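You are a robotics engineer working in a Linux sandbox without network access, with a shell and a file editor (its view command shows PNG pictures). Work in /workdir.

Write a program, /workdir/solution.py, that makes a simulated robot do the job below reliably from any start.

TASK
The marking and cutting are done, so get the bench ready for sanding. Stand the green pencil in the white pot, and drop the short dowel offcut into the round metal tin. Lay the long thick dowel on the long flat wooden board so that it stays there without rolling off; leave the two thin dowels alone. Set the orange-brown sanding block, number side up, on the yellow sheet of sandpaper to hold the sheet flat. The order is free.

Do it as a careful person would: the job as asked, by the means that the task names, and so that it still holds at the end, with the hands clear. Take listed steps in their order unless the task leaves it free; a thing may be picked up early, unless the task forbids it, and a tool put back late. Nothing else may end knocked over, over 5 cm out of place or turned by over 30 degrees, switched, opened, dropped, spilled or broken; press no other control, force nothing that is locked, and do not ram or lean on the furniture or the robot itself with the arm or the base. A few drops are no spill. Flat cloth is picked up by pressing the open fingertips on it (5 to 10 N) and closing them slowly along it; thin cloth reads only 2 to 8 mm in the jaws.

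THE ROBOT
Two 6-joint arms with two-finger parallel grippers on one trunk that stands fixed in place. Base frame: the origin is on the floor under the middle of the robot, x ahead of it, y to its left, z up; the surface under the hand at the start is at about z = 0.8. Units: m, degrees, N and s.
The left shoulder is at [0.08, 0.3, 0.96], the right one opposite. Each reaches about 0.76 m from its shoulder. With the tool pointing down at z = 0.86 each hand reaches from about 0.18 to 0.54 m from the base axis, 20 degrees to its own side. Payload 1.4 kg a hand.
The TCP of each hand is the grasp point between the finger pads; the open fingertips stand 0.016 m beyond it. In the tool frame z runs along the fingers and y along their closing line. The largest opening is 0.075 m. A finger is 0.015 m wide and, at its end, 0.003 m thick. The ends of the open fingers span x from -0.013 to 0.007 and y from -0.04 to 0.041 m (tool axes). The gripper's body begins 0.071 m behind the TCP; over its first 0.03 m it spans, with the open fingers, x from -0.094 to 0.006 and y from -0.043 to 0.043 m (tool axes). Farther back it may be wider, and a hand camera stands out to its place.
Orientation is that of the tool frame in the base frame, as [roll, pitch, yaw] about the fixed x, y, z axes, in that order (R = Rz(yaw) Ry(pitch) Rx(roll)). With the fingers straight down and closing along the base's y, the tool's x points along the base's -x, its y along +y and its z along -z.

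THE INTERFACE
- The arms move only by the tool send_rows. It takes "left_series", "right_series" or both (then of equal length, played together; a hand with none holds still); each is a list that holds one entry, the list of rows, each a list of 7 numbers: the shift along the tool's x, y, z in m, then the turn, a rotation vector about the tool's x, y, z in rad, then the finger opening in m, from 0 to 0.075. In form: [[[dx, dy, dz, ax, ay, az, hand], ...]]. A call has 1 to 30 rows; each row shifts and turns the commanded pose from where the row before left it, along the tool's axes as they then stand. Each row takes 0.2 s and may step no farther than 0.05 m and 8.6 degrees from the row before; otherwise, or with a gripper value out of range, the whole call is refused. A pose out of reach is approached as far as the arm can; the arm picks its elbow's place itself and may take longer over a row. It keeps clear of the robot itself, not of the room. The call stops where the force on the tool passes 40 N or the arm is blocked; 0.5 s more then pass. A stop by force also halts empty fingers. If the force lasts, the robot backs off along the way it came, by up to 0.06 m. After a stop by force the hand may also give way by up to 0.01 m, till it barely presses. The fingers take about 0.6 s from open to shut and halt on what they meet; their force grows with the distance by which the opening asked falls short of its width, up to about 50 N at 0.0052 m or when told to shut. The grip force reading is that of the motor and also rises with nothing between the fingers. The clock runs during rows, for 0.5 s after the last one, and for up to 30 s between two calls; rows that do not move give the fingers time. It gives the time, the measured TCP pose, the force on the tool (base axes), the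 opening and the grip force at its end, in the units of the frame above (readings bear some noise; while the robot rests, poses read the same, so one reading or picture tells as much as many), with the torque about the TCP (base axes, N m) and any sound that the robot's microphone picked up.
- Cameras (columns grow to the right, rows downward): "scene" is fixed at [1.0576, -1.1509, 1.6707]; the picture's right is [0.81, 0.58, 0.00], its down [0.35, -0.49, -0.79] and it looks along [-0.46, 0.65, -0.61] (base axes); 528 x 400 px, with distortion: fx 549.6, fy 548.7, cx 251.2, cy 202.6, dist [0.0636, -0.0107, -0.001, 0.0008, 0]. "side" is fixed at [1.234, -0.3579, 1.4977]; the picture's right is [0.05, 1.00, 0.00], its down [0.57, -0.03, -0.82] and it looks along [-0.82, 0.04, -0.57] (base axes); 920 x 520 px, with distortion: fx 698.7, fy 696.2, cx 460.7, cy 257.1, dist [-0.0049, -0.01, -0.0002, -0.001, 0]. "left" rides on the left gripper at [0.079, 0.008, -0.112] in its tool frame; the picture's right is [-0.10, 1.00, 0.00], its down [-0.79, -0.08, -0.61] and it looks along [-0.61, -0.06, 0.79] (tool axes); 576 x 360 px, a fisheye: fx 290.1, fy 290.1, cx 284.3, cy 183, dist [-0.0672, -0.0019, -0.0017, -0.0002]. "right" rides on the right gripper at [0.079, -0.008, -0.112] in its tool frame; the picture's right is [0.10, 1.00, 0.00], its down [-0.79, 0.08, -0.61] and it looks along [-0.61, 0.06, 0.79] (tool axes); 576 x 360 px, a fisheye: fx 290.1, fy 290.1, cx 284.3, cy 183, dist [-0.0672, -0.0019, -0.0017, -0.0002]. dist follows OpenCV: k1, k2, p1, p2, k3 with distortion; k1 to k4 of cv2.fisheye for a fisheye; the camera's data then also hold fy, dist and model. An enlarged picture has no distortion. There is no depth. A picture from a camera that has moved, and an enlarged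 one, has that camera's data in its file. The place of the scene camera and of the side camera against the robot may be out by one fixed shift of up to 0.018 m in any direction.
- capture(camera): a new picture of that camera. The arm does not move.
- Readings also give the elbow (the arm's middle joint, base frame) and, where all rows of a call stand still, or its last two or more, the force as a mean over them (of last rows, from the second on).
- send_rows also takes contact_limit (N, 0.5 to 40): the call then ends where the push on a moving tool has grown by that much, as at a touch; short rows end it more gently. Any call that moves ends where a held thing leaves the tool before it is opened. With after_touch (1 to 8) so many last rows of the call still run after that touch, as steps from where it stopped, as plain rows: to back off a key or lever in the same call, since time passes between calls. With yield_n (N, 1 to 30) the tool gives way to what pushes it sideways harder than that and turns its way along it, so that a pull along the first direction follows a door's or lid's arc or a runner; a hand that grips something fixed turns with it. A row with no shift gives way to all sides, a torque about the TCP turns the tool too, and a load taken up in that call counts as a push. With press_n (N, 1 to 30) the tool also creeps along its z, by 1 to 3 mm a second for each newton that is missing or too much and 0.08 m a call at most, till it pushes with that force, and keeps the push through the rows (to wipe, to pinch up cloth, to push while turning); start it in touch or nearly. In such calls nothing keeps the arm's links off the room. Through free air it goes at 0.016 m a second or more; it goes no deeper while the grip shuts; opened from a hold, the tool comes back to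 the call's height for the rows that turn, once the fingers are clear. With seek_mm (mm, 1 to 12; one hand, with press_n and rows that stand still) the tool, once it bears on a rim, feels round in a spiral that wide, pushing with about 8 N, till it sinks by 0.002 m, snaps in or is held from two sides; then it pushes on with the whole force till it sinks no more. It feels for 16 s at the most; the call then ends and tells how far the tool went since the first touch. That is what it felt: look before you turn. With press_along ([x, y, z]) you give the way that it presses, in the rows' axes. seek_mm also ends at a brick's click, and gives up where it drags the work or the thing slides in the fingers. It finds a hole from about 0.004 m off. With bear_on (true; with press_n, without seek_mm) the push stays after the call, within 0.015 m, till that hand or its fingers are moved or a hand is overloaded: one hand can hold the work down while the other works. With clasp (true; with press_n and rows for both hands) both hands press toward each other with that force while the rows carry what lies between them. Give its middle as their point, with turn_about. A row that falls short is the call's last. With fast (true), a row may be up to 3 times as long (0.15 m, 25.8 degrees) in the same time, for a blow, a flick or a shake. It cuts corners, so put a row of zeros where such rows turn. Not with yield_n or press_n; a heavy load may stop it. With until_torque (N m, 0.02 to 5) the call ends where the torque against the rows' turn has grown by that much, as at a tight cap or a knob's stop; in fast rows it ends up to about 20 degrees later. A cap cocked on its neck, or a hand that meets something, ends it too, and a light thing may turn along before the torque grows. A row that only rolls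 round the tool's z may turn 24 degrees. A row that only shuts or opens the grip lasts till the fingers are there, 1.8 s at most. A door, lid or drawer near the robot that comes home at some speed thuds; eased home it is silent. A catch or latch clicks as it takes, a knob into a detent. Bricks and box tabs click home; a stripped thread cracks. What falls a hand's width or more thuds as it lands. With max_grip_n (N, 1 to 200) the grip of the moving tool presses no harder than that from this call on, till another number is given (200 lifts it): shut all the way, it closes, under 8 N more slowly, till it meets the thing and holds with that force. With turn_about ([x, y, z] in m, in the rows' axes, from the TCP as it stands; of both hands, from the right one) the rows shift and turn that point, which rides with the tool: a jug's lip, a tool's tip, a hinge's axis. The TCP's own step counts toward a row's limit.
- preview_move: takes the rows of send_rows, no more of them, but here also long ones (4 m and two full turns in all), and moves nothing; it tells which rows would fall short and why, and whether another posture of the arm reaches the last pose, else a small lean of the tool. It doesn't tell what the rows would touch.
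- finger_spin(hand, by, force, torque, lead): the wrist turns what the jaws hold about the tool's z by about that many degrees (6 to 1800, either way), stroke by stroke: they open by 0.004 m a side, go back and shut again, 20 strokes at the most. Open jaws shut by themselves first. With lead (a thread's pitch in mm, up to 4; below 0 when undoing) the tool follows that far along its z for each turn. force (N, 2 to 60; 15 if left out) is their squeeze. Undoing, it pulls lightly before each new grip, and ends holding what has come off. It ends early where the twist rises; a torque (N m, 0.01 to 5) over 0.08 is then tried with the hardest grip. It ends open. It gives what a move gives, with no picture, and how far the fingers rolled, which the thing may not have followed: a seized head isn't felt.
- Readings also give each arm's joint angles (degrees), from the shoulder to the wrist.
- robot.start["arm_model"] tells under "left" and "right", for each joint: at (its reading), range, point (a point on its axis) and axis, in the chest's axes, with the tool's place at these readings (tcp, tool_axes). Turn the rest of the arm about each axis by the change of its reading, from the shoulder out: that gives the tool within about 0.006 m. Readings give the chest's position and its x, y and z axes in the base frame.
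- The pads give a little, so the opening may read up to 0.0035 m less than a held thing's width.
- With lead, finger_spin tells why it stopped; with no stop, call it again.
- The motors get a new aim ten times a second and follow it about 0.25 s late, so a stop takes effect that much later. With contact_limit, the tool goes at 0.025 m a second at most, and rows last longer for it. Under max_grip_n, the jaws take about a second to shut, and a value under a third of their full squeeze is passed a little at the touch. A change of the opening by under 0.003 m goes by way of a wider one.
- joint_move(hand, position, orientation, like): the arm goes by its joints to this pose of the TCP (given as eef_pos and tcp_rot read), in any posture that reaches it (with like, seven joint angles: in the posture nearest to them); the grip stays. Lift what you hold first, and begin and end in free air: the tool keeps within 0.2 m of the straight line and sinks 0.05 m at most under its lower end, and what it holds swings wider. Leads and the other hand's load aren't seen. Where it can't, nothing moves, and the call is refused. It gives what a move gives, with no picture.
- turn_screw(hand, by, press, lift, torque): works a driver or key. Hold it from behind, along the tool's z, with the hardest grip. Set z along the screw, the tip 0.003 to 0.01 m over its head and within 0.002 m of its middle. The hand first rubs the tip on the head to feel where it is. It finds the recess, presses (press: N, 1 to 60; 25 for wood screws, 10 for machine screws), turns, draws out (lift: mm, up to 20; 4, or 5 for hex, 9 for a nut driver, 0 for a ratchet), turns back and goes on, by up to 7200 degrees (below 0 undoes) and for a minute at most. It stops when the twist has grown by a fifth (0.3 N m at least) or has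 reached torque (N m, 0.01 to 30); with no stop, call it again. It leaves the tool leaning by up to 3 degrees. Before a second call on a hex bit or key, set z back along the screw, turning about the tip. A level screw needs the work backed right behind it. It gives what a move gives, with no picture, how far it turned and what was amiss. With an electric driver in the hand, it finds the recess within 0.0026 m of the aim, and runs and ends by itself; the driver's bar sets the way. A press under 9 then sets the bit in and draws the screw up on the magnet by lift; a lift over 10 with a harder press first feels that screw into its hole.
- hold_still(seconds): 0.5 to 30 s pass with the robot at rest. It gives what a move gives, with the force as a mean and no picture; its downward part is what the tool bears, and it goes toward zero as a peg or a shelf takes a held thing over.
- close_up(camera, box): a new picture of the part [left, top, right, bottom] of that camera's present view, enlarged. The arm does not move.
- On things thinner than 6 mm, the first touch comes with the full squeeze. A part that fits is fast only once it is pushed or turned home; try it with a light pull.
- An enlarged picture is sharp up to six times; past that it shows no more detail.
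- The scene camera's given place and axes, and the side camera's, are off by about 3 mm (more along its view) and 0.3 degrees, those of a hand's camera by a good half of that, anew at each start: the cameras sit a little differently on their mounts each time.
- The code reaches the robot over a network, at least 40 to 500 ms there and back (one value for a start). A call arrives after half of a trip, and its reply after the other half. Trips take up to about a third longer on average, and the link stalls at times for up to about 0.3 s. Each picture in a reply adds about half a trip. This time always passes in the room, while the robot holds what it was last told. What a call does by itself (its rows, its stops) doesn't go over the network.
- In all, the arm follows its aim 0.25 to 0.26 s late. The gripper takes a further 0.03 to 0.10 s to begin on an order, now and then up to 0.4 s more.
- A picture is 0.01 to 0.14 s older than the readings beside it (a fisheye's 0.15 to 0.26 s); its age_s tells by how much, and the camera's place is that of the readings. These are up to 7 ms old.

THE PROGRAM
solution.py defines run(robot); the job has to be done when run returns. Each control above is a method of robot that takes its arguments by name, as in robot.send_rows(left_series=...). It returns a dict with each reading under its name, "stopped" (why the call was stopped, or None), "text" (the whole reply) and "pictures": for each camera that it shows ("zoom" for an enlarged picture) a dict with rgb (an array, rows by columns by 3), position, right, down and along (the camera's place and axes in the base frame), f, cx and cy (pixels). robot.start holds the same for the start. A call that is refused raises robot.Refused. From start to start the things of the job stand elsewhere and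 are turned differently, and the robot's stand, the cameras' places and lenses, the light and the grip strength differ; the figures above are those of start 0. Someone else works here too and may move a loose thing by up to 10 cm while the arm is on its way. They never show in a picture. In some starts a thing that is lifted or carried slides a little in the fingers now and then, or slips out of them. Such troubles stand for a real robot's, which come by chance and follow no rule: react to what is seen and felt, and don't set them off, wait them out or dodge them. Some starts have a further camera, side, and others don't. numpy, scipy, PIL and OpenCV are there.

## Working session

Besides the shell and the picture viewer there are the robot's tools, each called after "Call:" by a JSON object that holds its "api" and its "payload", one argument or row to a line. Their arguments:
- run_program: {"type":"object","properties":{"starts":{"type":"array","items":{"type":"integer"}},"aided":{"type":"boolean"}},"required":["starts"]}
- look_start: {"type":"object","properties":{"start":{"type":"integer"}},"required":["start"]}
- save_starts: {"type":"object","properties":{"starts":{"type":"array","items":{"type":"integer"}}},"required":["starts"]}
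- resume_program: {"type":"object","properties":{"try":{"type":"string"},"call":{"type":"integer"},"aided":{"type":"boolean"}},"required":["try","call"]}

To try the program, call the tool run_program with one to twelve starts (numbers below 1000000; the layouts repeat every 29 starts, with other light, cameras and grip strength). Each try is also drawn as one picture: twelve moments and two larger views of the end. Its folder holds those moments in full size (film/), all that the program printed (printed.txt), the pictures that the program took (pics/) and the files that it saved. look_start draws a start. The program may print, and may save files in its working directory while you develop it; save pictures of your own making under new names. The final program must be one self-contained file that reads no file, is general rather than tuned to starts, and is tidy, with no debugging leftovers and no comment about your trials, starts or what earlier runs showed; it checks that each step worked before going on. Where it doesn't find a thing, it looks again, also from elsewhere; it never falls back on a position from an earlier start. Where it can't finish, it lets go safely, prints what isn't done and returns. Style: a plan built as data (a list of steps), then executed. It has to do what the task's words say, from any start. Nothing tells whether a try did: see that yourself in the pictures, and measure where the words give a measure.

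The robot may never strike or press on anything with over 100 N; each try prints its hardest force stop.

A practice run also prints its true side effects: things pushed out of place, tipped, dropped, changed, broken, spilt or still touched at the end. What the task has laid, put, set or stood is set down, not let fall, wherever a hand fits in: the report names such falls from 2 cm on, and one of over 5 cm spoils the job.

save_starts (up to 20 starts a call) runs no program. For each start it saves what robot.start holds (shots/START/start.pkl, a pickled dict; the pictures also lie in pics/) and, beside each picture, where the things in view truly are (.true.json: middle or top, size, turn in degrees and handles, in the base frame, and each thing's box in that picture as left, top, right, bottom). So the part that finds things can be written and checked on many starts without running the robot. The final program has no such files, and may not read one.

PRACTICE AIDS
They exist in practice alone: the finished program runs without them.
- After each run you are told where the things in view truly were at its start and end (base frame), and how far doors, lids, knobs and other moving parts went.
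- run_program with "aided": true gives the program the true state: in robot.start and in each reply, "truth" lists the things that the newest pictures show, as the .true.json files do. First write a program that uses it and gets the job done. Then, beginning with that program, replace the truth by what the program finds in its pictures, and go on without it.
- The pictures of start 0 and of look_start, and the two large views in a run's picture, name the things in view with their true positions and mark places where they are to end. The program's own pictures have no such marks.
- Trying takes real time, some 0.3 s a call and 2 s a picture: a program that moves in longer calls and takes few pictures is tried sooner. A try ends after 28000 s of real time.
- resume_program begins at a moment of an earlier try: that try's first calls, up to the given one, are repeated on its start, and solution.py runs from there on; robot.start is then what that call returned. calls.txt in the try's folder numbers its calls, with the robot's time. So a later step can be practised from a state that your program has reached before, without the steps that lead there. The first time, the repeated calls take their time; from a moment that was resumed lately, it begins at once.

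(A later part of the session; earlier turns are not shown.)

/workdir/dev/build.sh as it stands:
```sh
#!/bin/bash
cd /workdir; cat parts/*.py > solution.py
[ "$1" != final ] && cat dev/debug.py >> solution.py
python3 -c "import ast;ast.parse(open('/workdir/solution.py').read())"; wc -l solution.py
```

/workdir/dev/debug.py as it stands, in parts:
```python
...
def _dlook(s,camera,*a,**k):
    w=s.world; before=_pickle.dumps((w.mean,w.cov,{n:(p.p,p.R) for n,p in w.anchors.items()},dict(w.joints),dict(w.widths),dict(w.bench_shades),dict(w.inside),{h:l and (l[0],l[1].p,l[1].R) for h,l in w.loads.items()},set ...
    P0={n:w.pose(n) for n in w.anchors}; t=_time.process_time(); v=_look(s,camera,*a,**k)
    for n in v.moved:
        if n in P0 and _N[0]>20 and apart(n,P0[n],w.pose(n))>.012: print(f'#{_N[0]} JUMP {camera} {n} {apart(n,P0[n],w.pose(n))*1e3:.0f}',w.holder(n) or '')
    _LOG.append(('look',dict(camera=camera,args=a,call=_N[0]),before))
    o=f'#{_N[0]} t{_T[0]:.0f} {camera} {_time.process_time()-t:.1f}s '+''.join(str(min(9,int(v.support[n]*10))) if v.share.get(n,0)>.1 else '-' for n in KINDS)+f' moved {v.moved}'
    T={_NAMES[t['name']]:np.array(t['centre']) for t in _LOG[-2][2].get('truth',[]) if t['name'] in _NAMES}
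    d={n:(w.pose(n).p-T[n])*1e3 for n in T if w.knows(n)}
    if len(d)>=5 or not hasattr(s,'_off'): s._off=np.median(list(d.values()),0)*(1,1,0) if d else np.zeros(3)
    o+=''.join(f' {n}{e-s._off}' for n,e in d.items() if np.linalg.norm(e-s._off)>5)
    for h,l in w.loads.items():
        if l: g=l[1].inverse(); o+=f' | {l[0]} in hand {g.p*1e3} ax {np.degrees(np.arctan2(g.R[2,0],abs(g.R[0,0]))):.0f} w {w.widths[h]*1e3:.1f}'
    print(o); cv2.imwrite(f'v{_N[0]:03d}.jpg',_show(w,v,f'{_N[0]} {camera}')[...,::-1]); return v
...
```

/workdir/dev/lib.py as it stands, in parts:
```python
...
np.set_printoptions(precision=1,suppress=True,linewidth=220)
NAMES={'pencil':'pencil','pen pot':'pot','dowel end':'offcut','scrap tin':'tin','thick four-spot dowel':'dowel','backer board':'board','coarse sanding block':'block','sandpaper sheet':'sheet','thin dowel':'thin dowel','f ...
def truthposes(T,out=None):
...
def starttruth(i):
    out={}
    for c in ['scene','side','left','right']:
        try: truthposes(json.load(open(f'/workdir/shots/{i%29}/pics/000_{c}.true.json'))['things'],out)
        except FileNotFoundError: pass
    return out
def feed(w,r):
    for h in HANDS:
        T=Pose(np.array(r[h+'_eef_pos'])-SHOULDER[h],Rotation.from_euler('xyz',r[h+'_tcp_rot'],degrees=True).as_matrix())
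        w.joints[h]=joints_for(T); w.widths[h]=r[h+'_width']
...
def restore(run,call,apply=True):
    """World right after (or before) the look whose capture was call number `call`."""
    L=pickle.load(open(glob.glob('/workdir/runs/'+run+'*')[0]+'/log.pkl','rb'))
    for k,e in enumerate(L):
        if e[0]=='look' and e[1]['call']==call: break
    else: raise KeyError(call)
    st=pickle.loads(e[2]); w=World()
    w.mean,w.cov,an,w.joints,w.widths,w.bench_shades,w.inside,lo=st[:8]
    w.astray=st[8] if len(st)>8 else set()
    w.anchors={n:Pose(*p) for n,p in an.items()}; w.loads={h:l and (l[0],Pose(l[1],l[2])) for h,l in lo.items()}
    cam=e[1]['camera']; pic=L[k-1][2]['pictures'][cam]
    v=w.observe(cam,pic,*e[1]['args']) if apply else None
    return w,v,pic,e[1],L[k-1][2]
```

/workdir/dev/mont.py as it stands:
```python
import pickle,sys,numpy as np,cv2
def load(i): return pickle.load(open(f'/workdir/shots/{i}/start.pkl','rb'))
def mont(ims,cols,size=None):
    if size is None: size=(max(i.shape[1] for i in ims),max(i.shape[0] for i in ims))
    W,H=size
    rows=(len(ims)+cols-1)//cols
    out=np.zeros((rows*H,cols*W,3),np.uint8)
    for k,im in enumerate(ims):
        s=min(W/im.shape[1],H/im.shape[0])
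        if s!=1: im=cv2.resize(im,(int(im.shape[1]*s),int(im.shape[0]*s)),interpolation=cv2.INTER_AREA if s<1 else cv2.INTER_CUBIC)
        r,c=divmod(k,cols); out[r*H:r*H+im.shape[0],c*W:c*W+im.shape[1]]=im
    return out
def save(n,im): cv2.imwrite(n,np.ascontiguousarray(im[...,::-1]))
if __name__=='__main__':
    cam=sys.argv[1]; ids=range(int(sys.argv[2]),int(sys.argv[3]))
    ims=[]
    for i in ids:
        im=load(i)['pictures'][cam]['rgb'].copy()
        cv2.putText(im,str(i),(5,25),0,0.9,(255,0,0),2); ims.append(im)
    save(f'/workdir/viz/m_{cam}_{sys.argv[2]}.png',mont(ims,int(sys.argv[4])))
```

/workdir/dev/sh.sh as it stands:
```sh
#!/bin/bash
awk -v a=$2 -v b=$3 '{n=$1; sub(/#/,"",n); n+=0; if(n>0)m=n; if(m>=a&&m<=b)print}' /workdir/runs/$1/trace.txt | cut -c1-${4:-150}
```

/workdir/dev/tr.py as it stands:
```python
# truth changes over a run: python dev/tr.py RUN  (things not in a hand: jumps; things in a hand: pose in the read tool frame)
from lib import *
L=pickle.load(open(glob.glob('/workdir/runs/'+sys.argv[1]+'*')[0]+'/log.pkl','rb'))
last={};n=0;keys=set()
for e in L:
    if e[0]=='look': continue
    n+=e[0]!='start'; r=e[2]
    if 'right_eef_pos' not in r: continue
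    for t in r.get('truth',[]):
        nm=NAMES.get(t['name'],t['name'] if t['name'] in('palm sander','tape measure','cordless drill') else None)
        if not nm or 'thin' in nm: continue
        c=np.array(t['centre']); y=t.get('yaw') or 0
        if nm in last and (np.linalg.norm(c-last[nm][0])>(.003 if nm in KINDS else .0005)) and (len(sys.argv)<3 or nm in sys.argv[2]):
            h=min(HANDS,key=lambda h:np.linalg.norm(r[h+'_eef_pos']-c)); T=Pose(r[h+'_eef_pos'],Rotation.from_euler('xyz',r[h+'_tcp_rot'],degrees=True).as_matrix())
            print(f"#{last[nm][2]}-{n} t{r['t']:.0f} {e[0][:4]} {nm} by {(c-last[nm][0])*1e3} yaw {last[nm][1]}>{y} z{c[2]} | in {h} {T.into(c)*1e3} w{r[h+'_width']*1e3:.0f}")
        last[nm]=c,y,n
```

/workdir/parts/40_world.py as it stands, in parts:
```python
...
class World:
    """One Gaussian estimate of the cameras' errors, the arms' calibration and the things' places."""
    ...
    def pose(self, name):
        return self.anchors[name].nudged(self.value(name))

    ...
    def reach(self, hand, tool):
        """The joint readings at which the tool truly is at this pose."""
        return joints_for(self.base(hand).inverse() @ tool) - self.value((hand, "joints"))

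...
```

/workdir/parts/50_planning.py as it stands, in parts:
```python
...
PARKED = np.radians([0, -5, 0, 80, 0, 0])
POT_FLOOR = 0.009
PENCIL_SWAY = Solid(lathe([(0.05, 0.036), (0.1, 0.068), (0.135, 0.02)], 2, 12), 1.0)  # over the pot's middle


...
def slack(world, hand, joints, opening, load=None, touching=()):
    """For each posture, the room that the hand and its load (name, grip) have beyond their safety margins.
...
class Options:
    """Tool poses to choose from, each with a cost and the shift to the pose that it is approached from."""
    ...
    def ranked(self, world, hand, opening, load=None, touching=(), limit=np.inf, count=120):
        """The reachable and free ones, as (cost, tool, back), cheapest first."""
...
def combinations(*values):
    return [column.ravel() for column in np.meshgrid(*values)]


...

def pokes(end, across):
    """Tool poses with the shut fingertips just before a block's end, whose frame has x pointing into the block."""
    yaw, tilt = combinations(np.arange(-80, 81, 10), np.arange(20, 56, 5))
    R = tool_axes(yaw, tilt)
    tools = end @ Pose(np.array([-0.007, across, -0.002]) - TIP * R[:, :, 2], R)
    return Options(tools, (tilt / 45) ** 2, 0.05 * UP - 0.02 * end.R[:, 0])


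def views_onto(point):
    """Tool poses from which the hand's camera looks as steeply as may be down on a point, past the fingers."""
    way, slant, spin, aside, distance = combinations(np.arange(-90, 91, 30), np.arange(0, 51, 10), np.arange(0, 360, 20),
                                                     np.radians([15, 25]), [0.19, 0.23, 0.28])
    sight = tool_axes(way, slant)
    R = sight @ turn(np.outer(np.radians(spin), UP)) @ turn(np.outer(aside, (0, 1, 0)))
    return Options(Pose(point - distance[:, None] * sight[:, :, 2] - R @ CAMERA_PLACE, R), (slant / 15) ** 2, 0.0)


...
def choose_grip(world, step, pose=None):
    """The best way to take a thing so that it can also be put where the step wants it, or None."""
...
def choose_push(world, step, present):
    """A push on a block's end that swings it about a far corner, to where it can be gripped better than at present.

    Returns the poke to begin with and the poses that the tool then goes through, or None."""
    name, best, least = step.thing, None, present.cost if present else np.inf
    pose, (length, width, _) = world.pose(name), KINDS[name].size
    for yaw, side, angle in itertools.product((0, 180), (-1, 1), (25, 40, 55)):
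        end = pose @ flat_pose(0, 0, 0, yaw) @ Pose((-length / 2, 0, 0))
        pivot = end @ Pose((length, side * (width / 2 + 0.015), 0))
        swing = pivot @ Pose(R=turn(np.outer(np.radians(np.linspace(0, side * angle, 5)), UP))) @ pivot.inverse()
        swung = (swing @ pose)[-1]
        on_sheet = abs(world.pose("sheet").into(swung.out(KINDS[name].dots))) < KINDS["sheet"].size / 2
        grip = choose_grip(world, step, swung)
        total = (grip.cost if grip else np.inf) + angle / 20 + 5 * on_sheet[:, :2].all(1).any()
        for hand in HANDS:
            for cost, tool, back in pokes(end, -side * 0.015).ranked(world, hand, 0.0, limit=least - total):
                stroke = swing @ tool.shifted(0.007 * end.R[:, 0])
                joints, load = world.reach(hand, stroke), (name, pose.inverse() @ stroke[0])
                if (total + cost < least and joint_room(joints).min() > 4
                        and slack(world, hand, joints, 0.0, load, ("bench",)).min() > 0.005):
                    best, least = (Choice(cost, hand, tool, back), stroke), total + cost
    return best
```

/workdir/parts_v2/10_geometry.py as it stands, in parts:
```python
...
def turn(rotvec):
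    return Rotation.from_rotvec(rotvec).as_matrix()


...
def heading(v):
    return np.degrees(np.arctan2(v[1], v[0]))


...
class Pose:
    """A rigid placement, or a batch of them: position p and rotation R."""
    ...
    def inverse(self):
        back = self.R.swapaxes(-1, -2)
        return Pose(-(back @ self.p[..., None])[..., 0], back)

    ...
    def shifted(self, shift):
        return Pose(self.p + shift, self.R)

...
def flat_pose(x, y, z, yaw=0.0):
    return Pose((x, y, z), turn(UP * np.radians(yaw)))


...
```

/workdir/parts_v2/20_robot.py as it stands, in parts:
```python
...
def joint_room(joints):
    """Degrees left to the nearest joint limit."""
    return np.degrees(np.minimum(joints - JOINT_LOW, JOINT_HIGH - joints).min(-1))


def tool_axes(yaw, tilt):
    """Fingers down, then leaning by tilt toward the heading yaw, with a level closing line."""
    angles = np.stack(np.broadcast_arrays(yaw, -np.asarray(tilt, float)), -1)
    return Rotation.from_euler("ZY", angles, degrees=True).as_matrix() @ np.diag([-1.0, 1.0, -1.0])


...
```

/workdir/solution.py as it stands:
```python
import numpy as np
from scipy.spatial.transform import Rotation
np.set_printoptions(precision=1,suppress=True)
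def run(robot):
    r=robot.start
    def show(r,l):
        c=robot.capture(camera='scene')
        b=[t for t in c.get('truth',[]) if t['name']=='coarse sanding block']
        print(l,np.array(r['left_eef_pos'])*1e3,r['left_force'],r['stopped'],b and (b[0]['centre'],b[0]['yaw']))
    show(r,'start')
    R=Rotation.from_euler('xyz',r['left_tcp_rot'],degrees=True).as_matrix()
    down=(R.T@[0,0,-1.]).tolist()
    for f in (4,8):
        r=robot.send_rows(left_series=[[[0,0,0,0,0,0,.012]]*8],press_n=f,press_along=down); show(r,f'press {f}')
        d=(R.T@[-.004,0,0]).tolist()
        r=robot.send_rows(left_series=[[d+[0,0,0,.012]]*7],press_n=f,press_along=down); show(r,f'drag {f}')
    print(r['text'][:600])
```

```bash
cd /workdir/dev; export OPENBLAS_NUM_THREADS=1; cat > t_push.py <<'E'
from lib import *
step=PLAN[2]
for i in (6,5):
    w=World(); T=starttruth(i)
    for n,p in T.items(): w.put(n,p)
    w.put('thin dowel',flat_pose(T['sheet'].p[0]+.177,T['sheet'].p[1]-.13,.808,90))
    w.put('dowel',T['board'].shifted(UP*.035))
    for h in HANDS: w.joints[h]=PARKED; w.widths[h]=OPEN
    name='block'; pose,(length,width,_)=w.pose(name),KINDS[name].size
    for yaw, side, angle in itertools.product((0, 180), (-1, 1), (25, 40, 55)):
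        end = pose @ flat_pose(0, 0, 0, yaw) @ Pose((-length / 2, 0, 0))
        pivot = end @ Pose((length, side * (width / 2 + 0.015), 0))
        swing = pivot @ Pose(R=turn(np.outer(np.radians(np.linspace(0, side * angle, 5)), UP))) @ pivot.inverse()
        swung = (swing @ pose)[-1]
        g=choose_grip(w,step,swung); o=f'{i} {yaw} {side} {angle} -> {swung.p[:2]*1e3} {heading(swung.R[:,0])%180:.0f} {g and (g.hand,round(g.cost,1))}'
        for hand in HANDS:
            r=pokes(end,-side*.015).ranked(w,hand,0.0); best=[]
            for cost,tool,back in r:
                stroke = swing @ tool.shifted(0.007 * end.R[:, 0])
                joints, load = w.reach(hand, stroke), (name, pose.inverse() @ stroke[0])
                best.append((round(joint_room(joints).min()),round(1e3*slack(w, hand, joints, 0.0, load, ("bench",)).min())))
            o+=f' | {hand} {len(r)} {max(best,default=None)}'
        print(o)
E
python t_push.py
```

```text
6 0 -1 25 -> [673.5  32.8] 64 ('right', np.float64(10.5)) | right 0 None | left 0 None
6 0 -1 40 -> [667.2  51.7] 49 ('right', np.float64(4.0)) | right 0 None | left 0 None
6 0 -1 55 -> [666.   71.6] 34 ('right', np.float64(4.0)) | right 0 None | left 0 None
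6 0 1 25 -> [715.4  32.1] 114 None | right 0 None | left 0 None
6 0 1 40 -> [722.3  50.8] 129 None | right 0 None | left 0 None
6 0 1 55 -> [724.2  70.6] 144 None | right 0 None | left 0 None
6 180 -1 25 -> [714.5 -18.8] 64 ('right', np.float64(18.8)) | right 0 None | left 0 None
6 180 -1 40 -> [720.8 -37.7] 49 ('right', np.float64(10.5)) | right 0 None | left 0 None
6 180 -1 55 -> [722.  -57.6] 34 ('right', np.float64(4.0)) | right 0 None | left 0 None
6 180 1 25 -> [672.6 -18.1] 114 ('left', np.float64(17.1)) | right 0 None | left 0 None
6 180 1 40 -> [665.7 -36.8] 129 ('left', np.float64(6.9)) | right 0 None | left 0 None
6 180 1 55 -> [663.8 -56.6] 144 ('left', np.float64(6.9)) | right 0 None | left 0 None
5 0 -1 25 -> [573.8  47.2] 83 ('right', np.float64(2.0)) | right 0 None | left 0 None
5 0 -1 40 -> [585.9  31.4] 68 ('right', np.float64(1.4)) | right 0 None | left 0 None
5 0 -1 55 -> [593.5  13. ] 53 ('right', np.float64(1.3)) | right 0 None | left 0 None
5 0 1 25 -> [533.9  34.3] 133 ('left', np.float64(3.6)) | right 0 None | left 0 None
5 0 1 40 -> [533.5  14.4] 148 ('right', np.float64(2.9)) | right 0 None | left 0 None
5 0 1 55 -> [538.1  -4.9] 163 ('right', np.float64(0.7)) | right 0 None | left 0 None
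5 180 -1 25 -> [518.2  82.8] 83 ('right', np.float64(1.3)) | right 0 None | left 0 None
5 180 -1 40 -> [506.1  98.6] 68 ('right', np.float64(1.2)) | right 0 None | left 0 None
5 180 -1 55 -> [498.5 117. ] 53 ('right', np.float64(1.2)) | right 0 None | left 0 None
5 180 1 25 -> [558.1  95.7] 133 ('left', np.float64(15.6)) | right 0 None | left 0 None
5 180 1 40 -> [558.5 115.6] 148 ('left', np.float64(4.9)) | right 0 None | left 0 None
5 180 1 55 -> [553.9 134.9] 163 ('left', np.float64(3.6)) | right 0 None | left 0 None
```

```bash
cd /workdir && python - <<'E'
s=open('parts/50_planning.py').read()
a=s.index("def pokes("); b=s.index("def views_onto(")
s=s[:a]+'''def pokes(end, across):
    """Tool poses with the shut fingertips just before a block's end, whose frame has x pointing into the block."""
    yaw, tilt = combinations(np.arange(-80, 81, 10), np.arange(20, 56, 5))
    R, tips = tool_axes(yaw, tilt), box((-0.008, -0.003, TIP), (0.007, 0.003, TIP))
    foremost = np.einsum("nij,nj->ni", R, tips[(R[:, 0] @ tips.T).argmax(1)])
    tools = end @ Pose(np.array([-POKE_GAP, across, 0.002]) - foremost, R)
    return Options(tools, (tilt / 45) ** 2, 0.05 * UP - 0.02 * end.R[:, 0])


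'''+s[b:]
s=s.replace("POT_FLOOR = 0.009\n","POT_FLOOR = 0.009\nPOKE_GAP = 0.006\n").replace("tool.shifted(0.007 * end.R[:, 0])","tool.shifted(POKE_GAP * end.R[:, 0])")
s=s.replace('''        grip = choose_grip(world, step, swung)
        total = (grip.cost if grip else np.inf) + angle''','''        grip = choose_grip(world, step, swung)
        if grip is None:
            continue
        total = grip.cost + angle''')
open('parts/50_planning.py','w').write(s)
E
cd dev; export OPENBLAS_NUM_THREADS=1; python t_push.py | sed 's/np.float64//g'; python t_plan.py "(5,6)" 0
```

```text
6 0 -1 25 -> [673.5  32.8] 64 ('right', (10.5)) | right 9 (37, 14) | left 0 None
6 0 -1 40 -> [667.2  51.7] 49 ('right', (4.0)) | right 9 (32, 14) | left 0 None
6 0 -1 55 -> [666.   71.6] 34 ('right', (4.0)) | right 9 (21, 14) | left 0 None
6 0 1 25 -> [715.4  32.1] 114 None | right 3 (-8, 8) | left 0 None
6 0 1 40 -> [722.3  50.8] 129 None | right 3 (-8, 4) | left 0 None
6 0 1 55 -> [724.2  70.6] 144 None | right 3 (-8, -1) | left 0 None
6 180 -1 25 -> [714.5 -18.8] 64 ('right', (18.8)) | right 0 None | left 1 (-8, -1)
6 180 -1 40 -> [720.8 -37.7] 49 ('right', (10.5)) | right 0 None | left 1 (-8, -8)
6 180 -1 55 -> [722.  -57.6] 34 ('right', (4.0)) | right 0 None | left 1 (-8, -8)
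6 180 1 25 -> [672.6 -18.1] 114 ('left', (17.1)) | right 0 None | left 6 (39, 14)
6 180 1 40 -> [665.7 -36.8] 129 ('left', (6.9)) | right 0 None | left 6 (20, 14)
6 180 1 55 -> [663.8 -56.6] 144 ('left', (6.9)) | right 0 None | left 6 (-8, -3)
5 0 -1 25 -> [573.8  47.2] 83 ('right', (2.0)) | right 0 None | left 24 (65, 25)
5 0 -1 40 -> [585.9  31.4] 68 ('right', (1.4)) | right 0 None | left 24 (60, 14)
5 0 -1 55 -> [593.5  13. ] 53 ('right', (1.3)) | right 0 None | left 24 (38, 14)
5 0 1 25 -> [533.9  34.3] 133 ('left', (3.6)) | right 3 (45, -11) | left 25 (63, 25)
5 0 1 40 -> [533.5  14.4] 148 ('right', (2.9)) | right 3 (45, -24) | left 25 (51, 3)
5 0 1 55 -> [538.1  -4.9] 163 ('right', (0.7)) | right 3 (45, -24) | left 25 (36, -19)
5 180 -1 25 -> [518.2  82.8] 83 ('right', (1.3)) | right 36 (60, -10) | left 0 None
5 180 -1 40 -> [506.1  98.6] 68 ('right', (1.2)) | right 36 (55, -20) | left 0 None
5 180 -1 55 -> [498.5 117. ] 53 ('right', (1.2)) | right 36 (50, -17) | left 0 None
5 180 1 25 -> [558.1  95.7] 133 ('left', (15.6)) | right 24 (26, 14) | left 0 None
5 180 1 40 -> [558.5 115.6] 148 ('left', (4.9)) | right 24 (-8, 25) | left 0 None
5 180 1 55 -> [553.9 134.9] 163 ('left', (3.6)) | right 24 (-8, 25) | left 0 None
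5 block l c15 t49 r-10 push r c3 t40 r0 to [518.2  82.8] 83 > block r c1 t40 r-0 > c0 t40 r-0 |  3s
6 block NONE push r c3 t45 r0 to [667.2  51.7] 49 > block r c4 t48 r0 > c1 t48 r0 |  2s
```

```bash
cd /workdir && dev/build.sh && sed -i 's/set(w.astray)))/set(w.astray),w.sightings))/' dev/debug.py && sed -i 's/    w.astray=st\[8\] if len(st)>8 else set()/    w.astray=st[8] if len(st)>8 else set()\n    if len(st)>9: w.sightings=st[9]/' dev/lib.py && dev/build.sh
```

```text
1636 solution.py
1636 solution.py
```

Call:
{"api": "run_program", "payload": {
  "starts": [121,122],
  "aided": true
}}

```text
start 121: the program ran to its end; ended at 423 s after 246 calls; force stops 1, the hardest at 40 N; side effects: none; picture: runs/012_start121/film.png
truly, at the start (base frame, m): pencil middle [0.54, -0.43, 0.804], turned -101.0 degrees; pen pot middle [0.579, -0.671, 0.85], turned 146.0 degrees; dowel end middle [0.675, -0.527, 0.815], turned 1.0 degrees; scrap tin middle [0.65, -0.366, 0.835], turned -120.0 degrees; thick four-spot dowel middle [0.45, -0.38, 0.816], turned 90.0 degrees; backer board top top [0.331, -0.382, 0.838], turned 93.0 degrees; coarse sanding block middle [0.546, 0.065, 0.816], turned -72.0 degrees; sandpaper sheet middle [0.57, -0.16, 0.8], its own corners [[0.649, -0.204, 0.8], [0.629, -0.091, 0.8], [0.491, -0.115, 0.8], [0.511, -0.229, 0.8]], 100% lying open; tape measure middle [0.34, 0.27, 0.833], turned 110.0 degrees; sander switch middle [0.451, 0.457, 0.887], slid to 0.0 (shut 0.0, open 0.016); palm sander middle [0.415, 0.474, 0.867], turned 164.0 degrees; battery pack middle [0.339, 0.518, 0.885], turned 162.0 degrees; backer board middle [0.331, -0.382, 0.819], turned 93.0 degrees; fine sanding block middle [0.7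, 0.28, 0.816], turned 82.0 degrees; cordless drill middle [0.399, -0.908, 0.936], turned -62.0 degrees; battery pack middle [0.398, -0.906, 0.823], turned -62.0 degrees
truly, at the end (base frame, m): pencil middle [0.578, -0.652, 0.882], turned -77.0 degrees; pen pot middle [0.579, -0.671, 0.85], turned 146.0 degrees; dowel end middle [0.624, -0.363, 0.82], turned 64.0 degrees; scrap tin middle [0.65, -0.366, 0.835], turned -120.0 degrees; thick four-spot dowel middle [0.332, -0.382, 0.854], turned 93.0 degrees; backer board top top [0.331, -0.382, 0.838], turned 93.0 degrees; coarse sanding block middle [0.585, -0.138, 0.816], turned 17.0 degrees; sandpaper sheet middle [0.584, -0.139, 0.8], its own corners [[0.667, -0.173, 0.8], [0.634, -0.063, 0.8], [0.5, -0.104, 0.801], [0.534, -0.214, 0.8]], 100% lying open; tape measure middle [0.34, 0.27, 0.833], turned 110.0 degrees; backer board middle [0.331, -0.382, 0.819], turned 93.0 degrees; sander switch middle [0.451, 0.457, 0.887], slid to 0.0 (shut 0.0, open 0.016); battery pack middle [0.339, 0.518, 0.885], turned 162.0 degrees; palm sander middle [0.415, 0.474, 0.867], turned 164.0 degrees
truly, parts that move: sander switch slides from 0 (shut) to 16 (open) mm: 0 at the start, 0 to 0 on the way, 0 at the end; drill direction switch slides from -6 (shut) to 6 (open) mm: 6 at the start, 6 to 6 on the way, 6 at the end; drill speed switch slides from 0 (shut) to 14 (open) mm: 0 at the start, 0 to 0 on the way, 0 at the end; drill trigger slides from 0 (shut) to 10 (open) mm: -0 at the start, -0 to -0 on the way, -0 at the end; spare bar clamp release lever turns from 0 (shut) to 22 (open) degrees: -0 at the start, -0 to -0 on the way, -0 at the end
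#118 JUMP scene sheet 19 
#139 JUMP scene sheet 16 
#157 STOPPED stopped in row 13 (left hand): the force on the tool passed its limit at 40 N (the readings are from after the stop); the commanded pose is now the measured one
While trying to set the sanding block on the sandpaper: the left arm was stopped (stopped in row 13 (left hand): the force on the tool passed its limit at 40 N (the readings are from after the stop); 
The bench is ready for sanding.

start 122: the program ran to its end; ended at 341 s after 192 calls; force stops 0; side effects: none; picture: runs/012_start122/film.png
truly, at the start (base frame, m): pencil middle [0.57, -0.41, 0.804], turned 90.0 degrees; pen pot middle [0.638, -0.644, 0.85], turned 31.0 degrees; dowel end middle [0.643, -0.517, 0.815], turned 57.0 degrees; scrap tin middle [0.657, -0.343, 0.835], turned 28.0 degrees; thick four-spot dowel middle [0.495, -0.283, 0.816], turned 92.0 degrees; backer board top top [0.381, -0.382, 0.838], turned 93.0 degrees; coarse sanding block middle [0.694, 0.007, 0.816], turned 89.0 degrees; sandpaper sheet middle [0.62, -0.16, 0.8], its own corners [[0.699, -0.204, 0.8], [0.679, -0.091, 0.8], [0.541, -0.115, 0.8], [0.561, -0.229, 0.8]], 100% lying open; tape measure middle [0.39, 0.27, 0.833], turned 110.0 degrees; sander switch middle [0.501, 0.457, 0.887], slid to 0.0 (shut 0.0, open 0.016); palm sander middle [0.465, 0.474, 0.867], turned 164.0 degrees; battery pack middle [0.389, 0.518, 0.885], turned 162.0 degrees; backer board middle [0.381, -0.382, 0.819], turned 93.0 degrees; fine sanding block middle [0.75, 0.28, 0.816], turned 82.0 degrees; cordless drill middle [0.449, -0.908, 0.936], turned -62.0 degrees; battery pack middle [0.448, -0.906, 0.823], turned -62.0 degrees
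truly, at the end (base frame, m): pencil middle [0.619, -0.646, 0.883], turned 178.0 degrees; pen pot middle [0.638, -0.644, 0.85], turned 31.0 degrees; dowel end middle [0.664, -0.343, 0.819], turned 116.0 degrees; scrap tin middle [0.657, -0.343, 0.835], turned 28.0 degrees; thick four-spot dowel middle [0.381, -0.382, 0.854], turned 93.0 degrees; backer board top top [0.381, -0.382, 0.838], turned 93.0 degrees; coarse sanding block middle [0.746, 0.001, 0.816], turned 89.0 degrees; sandpaper sheet middle [0.62, -0.16, 0.8], its own corners [[0.699, -0.204, 0.8], [0.679, -0.091, 0.8], [0.541, -0.115, 0.8], [0.561, -0.229, 0.8]], 100% lying open; tape measure middle [0.39, 0.27, 0.833], turned 110.0 degrees; backer board middle [0.381, -0.382, 0.819], turned 93.0 degrees; battery pack middle [0.389, 0.518, 0.885], turned 162.0 degrees; sander switch middle [0.501, 0.457, 0.887], slid to 0.0 (shut 0.0, open 0.016); palm sander middle [0.465, 0.474, 0.867], turned 164.0 degrees
truly, parts that move: sander switch slides from 0 (shut) to 16 (open) mm: 0 at the start, 0 to 0 on the way, 0 at the end; drill direction switch slides from -6 (shut) to 6 (open) mm: 6 at the start, 6 to 6 on the way, 6 at the end; spare bar clamp release lever turns from 0 (shut) to 22 (open) degrees: -0 at the start, -0 to -0 on the way, -0 at the end; spare bar clamp trigger turns from 0 (shut) to 24 (open) degrees: -0 at the start, -0 to -0 on the way, -0 at the end; drill speed switch slides from 0 (shut) to 14 (open) mm: 0 at the start, 0 to 0 on the way, 0 at the end; drill chuck turns from 0 (shut) to 360 (open) degrees: 0 at the start, 0 to 0 on the way, 0 at the end; spare bar clamp sliding jaw slides from 0 (shut) to 155 (open) mm: 35 at the start, 35 to 35 on the way, 35 at the end
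#31 STOPPED stopped in row 7 (right hand): the held thing left the tool; the commanded pose is now the measured one
While trying to lay the thick dowel on the board: the dowel slipped out of the fingers
#35 JUMP scene dowel 50 
112 push ['block']
#115 JUMP right block 51 
While trying to set the sanding block on the sandpaper: the block cannot be gripped where it is
While trying to set the sanding block on the sandpaper: the block cannot be gripped where it is
While trying to set the sanding block on the sandpaper: the block cannot be gripped where it is
165 check block_lies_on_sheet False in 4 calls
While trying to set the sanding block on the sandpaper: the block cannot be gripped where it is
While trying to set the sanding block on the sandpaper: the block cannot be gripped where it is
While trying to set the sanding block on the sandpaper: the block cannot be gripped where it is
178 check block_lies_on_sheet False in 4 calls
While trying to set the sanding block on the sandpaper: the block cannot be gripped where it is
While trying to set the sanding block on the sandpaper: the block cannot be gripped where it is
While trying to set the sanding block on the sandpaper: the block cannot be gripped where it is
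191 check block_lies_on_sheet False in 4 calls
Not done: set the sanding block on the sandpaper
```

```bash
cd /workdir/dev; export OPENBLAS_NUM_THREADS=1; ./sh.sh 012_start121 104 175 190; python tr.py 012_start121 block,sheet | cut -c1-150; python tr.py 012_start122 block,dowel | cut -c1-150
```

```text
#105 settle x2 to [ 563.3 -155.   845. ] err [ 0.8 -2.3  2.4] first [-0.2  0.9 -7.3] lead [ 0.1 -2.8  4. ] F [ 5.9 -4.7  0.2]
#109 settle x4 to [ 563.3 -155.   829. ] err [-1.   0.7 -2.9] first [ 0.6 -1.  -6.8] lead [ 1.7 -2.3  8.5] F [ 4.6 -5.3 -1. ]
#115 settle x6 to [ 563.3 -155.   817. ] err [ 2.8 -3.1  3.5] first [ 1.5 -1.7  3.7] lead [ -7.6   7.1 -17. ] F [ 6.9 -6.8  2.4]
#117 t213 left 0.5s --0910414-- moved [] pencil[-0.7 -5.5 -0. ] block[ 3.6 -3.8  4.1] sheet[ -0.5 -16.3   0.2] | block in hand [ 7.9 -1.5 -7.3] ax -47 w 63.9
#118 JUMP scene sheet 19 
#118 t213 scene 0.7s 989999599-- moved ['sheet'] pencil[-1.  -5.5 -0. ] block[ 3.3 -3.8  4.1] | block in hand [ 9.3 -0.1 -7.2] ax -47 w 63.9
#120 travel left to [ 574.3 -140.1  846.1] err [ -3.    4.1 -12. ]
#121 t218 left 0.4s --9030367-- moved [] pencil[-1.7 -5.5 -0. ] block[ 4.6 -3.8  5.5] | block in hand [ 9.3 -0.1 -7.2] ax -47 w 63.9
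#122 t218 scene 0.6s 989999299-- moved [] pencil[-1.5 -5.5 -0. ] block[ 4.8 -3.7  5.5] | block in hand [ 9.3 -0.1 -7.2] ax -47 w 63.9
#123 t218 side 0.7s 9997792999- moved [] pencil[-1.3 -5.3 -0. ] block[ 5.  -3.6  4.5] | block in hand [ 9.3 -0.1 -7.2] ax -47 w 63.9
#125 settle x2 to [ 574.7 -139.7  846.1] err [-0.1 -0.4  3.5] first [ 1.9 -2.8  9.5] lead [ 1.8  0.8 -2.4] F [ 0.9 -1.1  0.5]
#128 settle x3 to [ 574.7 -139.7  830.1] err [0.2 0.6 2.9] first [-1.6  0.8 -3.8] lead [ 4.6 -2.1 15.5] F [-4.2  3.8 -3. ]
#136 settle x8 to [ 574.7 -139.7  818.1] err [ 2.3 -2.   1.6] first [ 0.9 -1.4  2.6] lead [ -3.2   6.6 -15.4] F [ 4.  -4.7  2.7]
#138 t239 left 0.4s --0920536-- moved [] pencil[-0.6 -5.4 -0. ] sheet[-8.3 -4.3  0.2] | block in hand [12.   0.1 -6.1] ax -47 w 63.9
#139 JUMP scene sheet 16 
#139 t239 scene 0.6s 989999499-- moved ['sheet'] pencil[-1.4 -5.3 -0. ] | block in hand [12.   0.1 -6.1] ax -47 w 63.9
#141 travel left to [ 574.5 -138.4  848.8] err [ 0.   1.8 -3.8]
#142 t244 left 0.4s --9045489-- moved [] pencil[-1.5 -5.3 -0. ] block[ 1.  -5.6 -0.3] | block in hand [12.   0.1 -6.1] ax -47 w 63.6
#143 t244 scene 0.6s 989999499-- moved [] pencil[-1.5 -5.3 -0. ] block[ 1.  -5.3 -0.3] | block in hand [12.   0.1 -6.1] ax -47 w 63.6
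#144 t244 side 0.6s 9997798999- moved [] pencil[-1.4 -5.1 -0. ] block[ 1.2 -4.9  0.8] | block in hand [12.8  0.1 -6.7] ax -47 w 63.6
#145 settle x1 to [ 574.4 -140.3  849. ] err [-0.9  0.6 -3.9] first [-0.9  0.6 -3.9] lead [-0.9 -3.   2.4] F [-8.8  8.6 -1.4]
#147 settle x2 to [ 574.4 -140.3  833. ] err [-0.9  0.8  0.4] first [-1.8  0.8 -8.6] lead [ 2.1 -4.4 18.1] F [ 7.5 -6.  -1.4]
#151 settle x4 to [ 574.4 -140.3  821. ] err [ 0.5 -1.   1.4] first [-0.5 -0.2  3.4] lead [-3.5  1.7 -0.3] F [ 10.8 -10.   -0.6]
#153 t258 left 0.4s --3941527-- moved [] pencil[-0.5 -5.1 -0. ] | block in hand [13.2  0.3 -6.1] ax -47 w 63.6
#154 t258 scene 0.6s 989999499-- moved ['sheet'] pencil[-0.7 -5.1 -0. ] | block in hand [13.2  0.3 -6.1] ax -47 w 63.6
#155 jaws 70 -> 69.6 grip 0.0 moved [-0.2 -0.4 -1.1]
#156 jaws 80 -> 74.7 grip 0.1 moved [ 0.7 -0.7  1.5]
#157 STOPPED stopped in row 13 (left hand): the force on the tool passed its limit at 40 N (the readings are from after the stop); the commanded pose is now the measured one
While trying to set the sanding block on the sandpaper: the left arm was stopped (stopped in row 13 (left hand): the force on the tool passed its limit at 40 N (the readings are from after t
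#159 travel left to [ 312.2  299.4 1060.3] err [-2.   1.6  6.7]
#159 find ['block', 'sheet']
#160 t276 scene 0.8s 989999699-- moved [] pencil[ 0.  -5.1 -0. ]
#161 jaws 75 -> 74.7 grip 0.1 moved [0. 0. 0.]
#162 travel right to [ 546.6 -120.6  886.8] err [-0.  -1.1  0.4]
#163 t283 right 0.5s --8048499-- moved [] pencil[ 0.  -5.3 -0. ]
#164 t283 scene 0.8s 989999699-- moved [] pencil[ 0.  -5.3 -0. ]
#165 settle x1 to [ 550.  -122.4  863.9] err [ 0.9  0.6 -0.2] first [ 0.9  0.6 -0.2] lead [-2.7  0.9 -6.2] F [-0.2 -0.5  1.7]
#166 t287 right 0.6s --9059489-- moved [] pencil[ 0.  -5.2 -0. ]
#167 t287 scene 0.8s 989999699-- moved [] pencil[ 0.  -5.2 -0. ]
#168 settle x1 to [ 553.2 -124.   850.8] err [-0.7 -0.3 -0.6] first [-0.7 -0.3 -0.6] lead [-1.4 -0.8 -5.7] F [-1.2  0.5  1. ]
#171 settle x3 to [ 556.4 -125.6  834.4] err [ 0.7 -1.4 -2.5] first [0.7 0.5 3.2] lead [-0.5  1.3  2.1] F [ 1.6  1.4 -0.2]
#172 settle x1 to [ 558.9 -126.9  821.3] err [ 0.3 -0.5  0. ] first [ 0.3 -0.5  0. ] lead [-4.   0.4 -8.6] F [0.5 0.5 2.1]
#173 jaws 0 -> 62.7 grip 58.8 moved [-1.  -0.3 -2.2]
#175 t299 right 0.2s --9026589-- moved [] pencil[ 0.  -5.3 -0. ] | block in hand [-2.4  1.   4.1] ax -30 w 62.7
#97-98 t186 send block by [-8. 10. 19.] yaw -72.0>-72.0 z0.835 | in left [23.4  4.4 -2.4] w64
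#98-100 t192 send block by [  15. -214.    6.] yaw -72.0>-30.0 z0.841 | in left [27.6 20.9  2. ] w64
#100-104 t196 send block by [ 1. -3. -8.] yaw -30.0>-30.0 z0.833 | in left [28.6 21.4  0.9] w64
#104-105 t197 send block by [ 1. -3.  9.] yaw -30.0>-30.0 z0.842 | in left [29.1 21.6  1.1] w64
#105-106 t199 send block by [  0.  -1. -25.] yaw -30.0>-30.0 z0.817 | in left [28.5 20.1  1.9] w64
#105-106 t199 send sheet by [ 4. -3.  0.] yaw 0>0 z0.8 | in left [26.7 16.9 32.3] w64
#106-107 t200 send block by [-3.  2.  1.] yaw -30.0>-30.0 z0.818 | in left [28.7 18.9  2.5] w64
#107-108 t202 send block by [ 2. -2. 13.] yaw -30.0>-30.0 z0.831 | in left [30.  18.9  2.1] w64
#108-109 t203 send block by [ -1.   1. -11.] yaw -30.0>-30.0 z0.82 | in left [29.3 19.1  2.7] w64
#109-110 t205 send block by [ 3. -3. -4.] yaw -30.0>-30.0 z0.816 | in left [27.9 18.9  2. ] w64
#110-111 t206 send sheet by [-2.  3.  0.] yaw 0>0 z0.8 | in left [24.8 17.  32.5] w64
#112-113 t209 send block by [ 2. -2. -1.] yaw -30.0>-30.0 z0.816 | in left [27.9 18.9  1.6] w64
#112-113 t209 send sheet by [ 3. -2.  0.] yaw 0>0 z0.8 | in left [23.5 15.5 34.3] w64
#113-114 t210 send sheet by [-4.  3.  0.] yaw 0>0 z0.8 | in left [26.7 16.9 30. ] w64
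#114-115 t212 send sheet by [-2. 12.  0.] yaw 0>0 z0.8 | in left [30.8 26.6 22.7] w64
#115-116 t213 send sheet by [-2.  7.  0.] yaw 0>0 z0.8 | in left [34.6 31.7 20.1] w64
#116-119 t217 send block by [ 0.  1. 34.] yaw -30.0>-30.0 z0.852 | in left [28.9 19.1  1.2] w64
#119-120 t218 send block by [  4.  22. -25.] yaw -30.0>-32.0 z0.827 | in left [30.1 16.9  2.2] w64
#120-124 t222 send block by [ 6. -6. 24.] yaw -32.0>-32.0 z0.851 | in left [29.8 16.3  1. ] w64
#124-125 t223 send block by [-2.  2. -5.] yaw -32.0>-32.0 z0.846 | in left [28.8 15.9  0.8] w64
#125-126 t225 send block by [ -1.   1. -23.] yaw -32.0>-32.0 z0.823 | in left [28.4 16.4  0.9] w64
#126-127 t226 send block by [ 2. -1. -5.] yaw -32.0>-32.0 z0.818 | in left [28.8 16.1  2.3] w64
#127-128 t228 send block by [ 0.  0. 10.] yaw -32.0>-32.0 z0.828 | in left [29.5 15.8  2.3] w64
#128-129 t229 send block by [  2.  -1. -11.] yaw -32.0>-32.0 z0.817 | in left [28.2 17.3  1.6] w64
#131-132 t234 send block by [-3.  3.  0.] yaw -32.0>-32.0 z0.817 | in left [27.6 17.5  1.7] w64
#134-135 t237 send sheet by [ 3. -3.  0.] yaw 0>0 z0.8 | in left [32.   8.9 25. ] w64
#135-136 t238 send sheet by [4. 4. 0.] yaw 0>0 z0.8 | in left [31.5 13.6 24.2] w64
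#136-137 t239 send sheet by [0. 4. 0.] yaw 0>0 z0.8 | in left [33.8 17.5 22.5] w64
#137-140 t243 send block by [-5.  4. 14.] yaw -32.0>-32.0 z0.831 | in left [29.5 17.1  2.4] w64
#140-141 t244 send block by [1. 5. 9.] yaw -32.0>-28.0 z0.84 | in left [27.7 20.1  1.1] w64
#145-146 t249 send block by [  0.  -1. -22.] yaw -27.0>-27.0 z0.818 | in left [29.2 21.1  2.5] w64
#146-147 t251 send block by [ 1. -2.  9.] yaw -27.0>-27.0 z0.827 | in left [28.6 19.3  3.2] w64
#147-148 t253 send block by [ 1. -1. -8.] yaw -27.0>-27.0 z0.819 | in left [27.6 19.7  2.7] w64
#148-149 t254 send block by [ 3. -2.  0.] yaw -27.0>-27.0 z0.819 | in left [28.1 19.1  2.7] w64
#156-157 t267 send block by [2. 4. 0.] yaw -27.0>-27.0 z0.816 | in left [14.9 16.5 16.7] w75
#156-157 t267 send sheet by [1. 3. 0.] yaw 0>0 z0.8 | in left [11.8 14.9 42.7] w75
#173-174 t299 send block by [-9.  0. 25.] yaw -27.0>-27.0 z0.842 | in right [-1.5 -0.8  6.3] w63
#174-176 t304 send block by [ 25. -12.   1.] yaw -27.0>16.0 z0.843 | in right [-3.7  3.1  5.1] w63
#176-180 t308 send block by [-1.  1. -4.] yaw 16.0>17.0 z0.839 | in right [-3.8  2.5  5.8] w63
#180-181 t309 send block by [ 3.  0. -7.] yaw 17.0>17.0 z0.832 | in right [-3.8  2.6  5.6] w63
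#181-182 t310 send block by [-4. -1. -8.] yaw 17.0>17.0 z0.824 | in right [-3.8  2.4  4.5] w63
#182-183 t311 send block by [3. 0. 3.] yaw 17.0>17.0 z0.827 | in right [-3.8  0.7  5.2] w63
#183-184 t313 send block by [ 0.  1. -8.] yaw 17.0>17.0 z0.819 | in right [-3.6  2.5  4.8] w63
#28-29 t67 send dowel by [-4.  1. 23.] yaw 92.0>92.0 z0.839 | in right [ 0.9 -1.1  7.1] w31
#29-31 t70 send dowel by [ -8.   1. -23.] yaw 92.0>92.0 z0.816 | in right [-43.8 -26.2  80.8] w0
#50-51 t106 send dowel by [-3. -1. 23.] yaw 92.0>92.0 z0.839 | in right [-0.2 -1.3  6.4] w31
#51-53 t110 send dowel by [-99. -94.  35.] yaw 92.0>93.0 z0.874 | in right [-2.8 -1.   6.1] w31
#53-57 t114 send dowel by [ 3. -4.  9.] yaw 93.0>93.0 z0.883 | in right [-3.4 -1.2  5.6] w31
#57-58 t116 send dowel by [ -1.  -1. -18.] yaw 93.0>93.0 z0.865 | in right [-3.1 -0.7  8.6] w31
#58-59 t117 send dowel by [  0.  -1. -11.] yaw 93.0>93.0 z0.854 | in right [-1.7 -0.   7.8] w31
#113-114 t212 send block by [52. -6.  0.] yaw 89.0>89.0 z0.816 | in right [-45.4  27.6 122.4] w0
```

```bash
cd /workdir/dev; export OPENBLAS_NUM_THREADS=1; python - <<'E'
from lib import *
rows=[]
for d in sorted(glob.glob('/workdir/runs/01[02]*/log.pkl'))+sorted(glob.glob('/workdir/runs/007*/log.pkl')):
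    L=pickle.load(open(d,'rb')); n=0
    for e in L:
        if e[0]=='look': continue
        n+=e[0]!='start'
        if e[0]=='send_rows':
            h='left' if 'left_series' in e[1] else 'right'; r=e[2]; w=World(); feed(w,r)
            rows.append((np.degrees(w.joints[h][2]),r[h+'_joint angles'][3],np.linalg.norm(r[h+'_force'])))
            if '121' in d and n in(100,105,109,115,151,156,157): print(n,np.degrees(w.joints[h]),r[h+'_joint angles'],r[h+'_force'])
rows=np.array(rows)
for a in range(-76,-20,4):
    k=(rows[:,0]>=a)&(rows[:,0]<a+4)
    if k.any(): print(a,k.sum(),'reading',rows[k,1].mean().round(1),'F mean/max',rows[k,2].mean().round(1),rows[k,2].max().round(1))
E
```

```text
100 [-43.5  70.5 -57.5  26.5   6.  -14.1] [43.5, 70.5, 0.0, 32.5, 26.5, 96.0, 14.1] [-4.1, 3.9, 0.6]
105 [-43.9  72.1 -60.3  26.3   6.7 -14.5] [43.9, 72.1, 0.0, 29.5, 26.4, 96.8, 14.5] [5.9, -4.7, 0.2]
109 [-43.7  72.1 -56.   22.8   6.4 -14.1] [43.7, 72.1, 0.0, 33.9, 22.8, 96.4, 14.1] [4.6, -5.3, -1.0]
115 [-43.8  72.2 -54.   18.9   6.5 -14.3] [43.8, 72.2, 0.0, 36.2, 18.8, 96.4, 14.3] [6.9, -6.8, 2.4]
151 [-42.2  72.1 -54.9  21.5   7.3 -15.2] [42.2, 72.1, 0.0, 35.1, 21.5, 97.4, 15.2] [10.8, -10.0, -0.6]
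156 [-42.2  72.1 -54.8  21.4   7.5 -15.2] [42.2, 72.2, 0.0, 35.0, 21.6, 97.4, 15.2] [3.7, -3.2, 0.2]
157 [-42.2  75.2 -64.5  34.6   7.4 -14.7] [42.2, 75.3, 0.0, 25.3, 34.7, 97.4, 14.7] [9.5, -9.4, -1.3]
-72 1 reading 21.7 F mean/max 7.8 7.8
-68 6 reading 23.7 F mean/max 7.2 13.4
-64 15 reading 28.7 F mean/max 7.5 12.4
-60 45 reading 32.3 F mean/max 6.6 12.9
-56 123 reading 36.3 F mean/max 5.9 16.0
-52 128 reading 40.0 F mean/max 5.9 15.7
-48 140 reading 44.1 F mean/max 5.5 16.2
-44 127 reading 47.8 F mean/max 4.6 14.9
-40 62 reading 52.3 F mean/max 4.3 13.4
-36 92 reading 55.9 F mean/max 4.7 12.2
-32 43 reading 59.8 F mean/max 5.3 13.8
-28 84 reading 64.2 F mean/max 3.7 10.6
-24 65 reading 67.3 F mean/max 4.8 10.9
```

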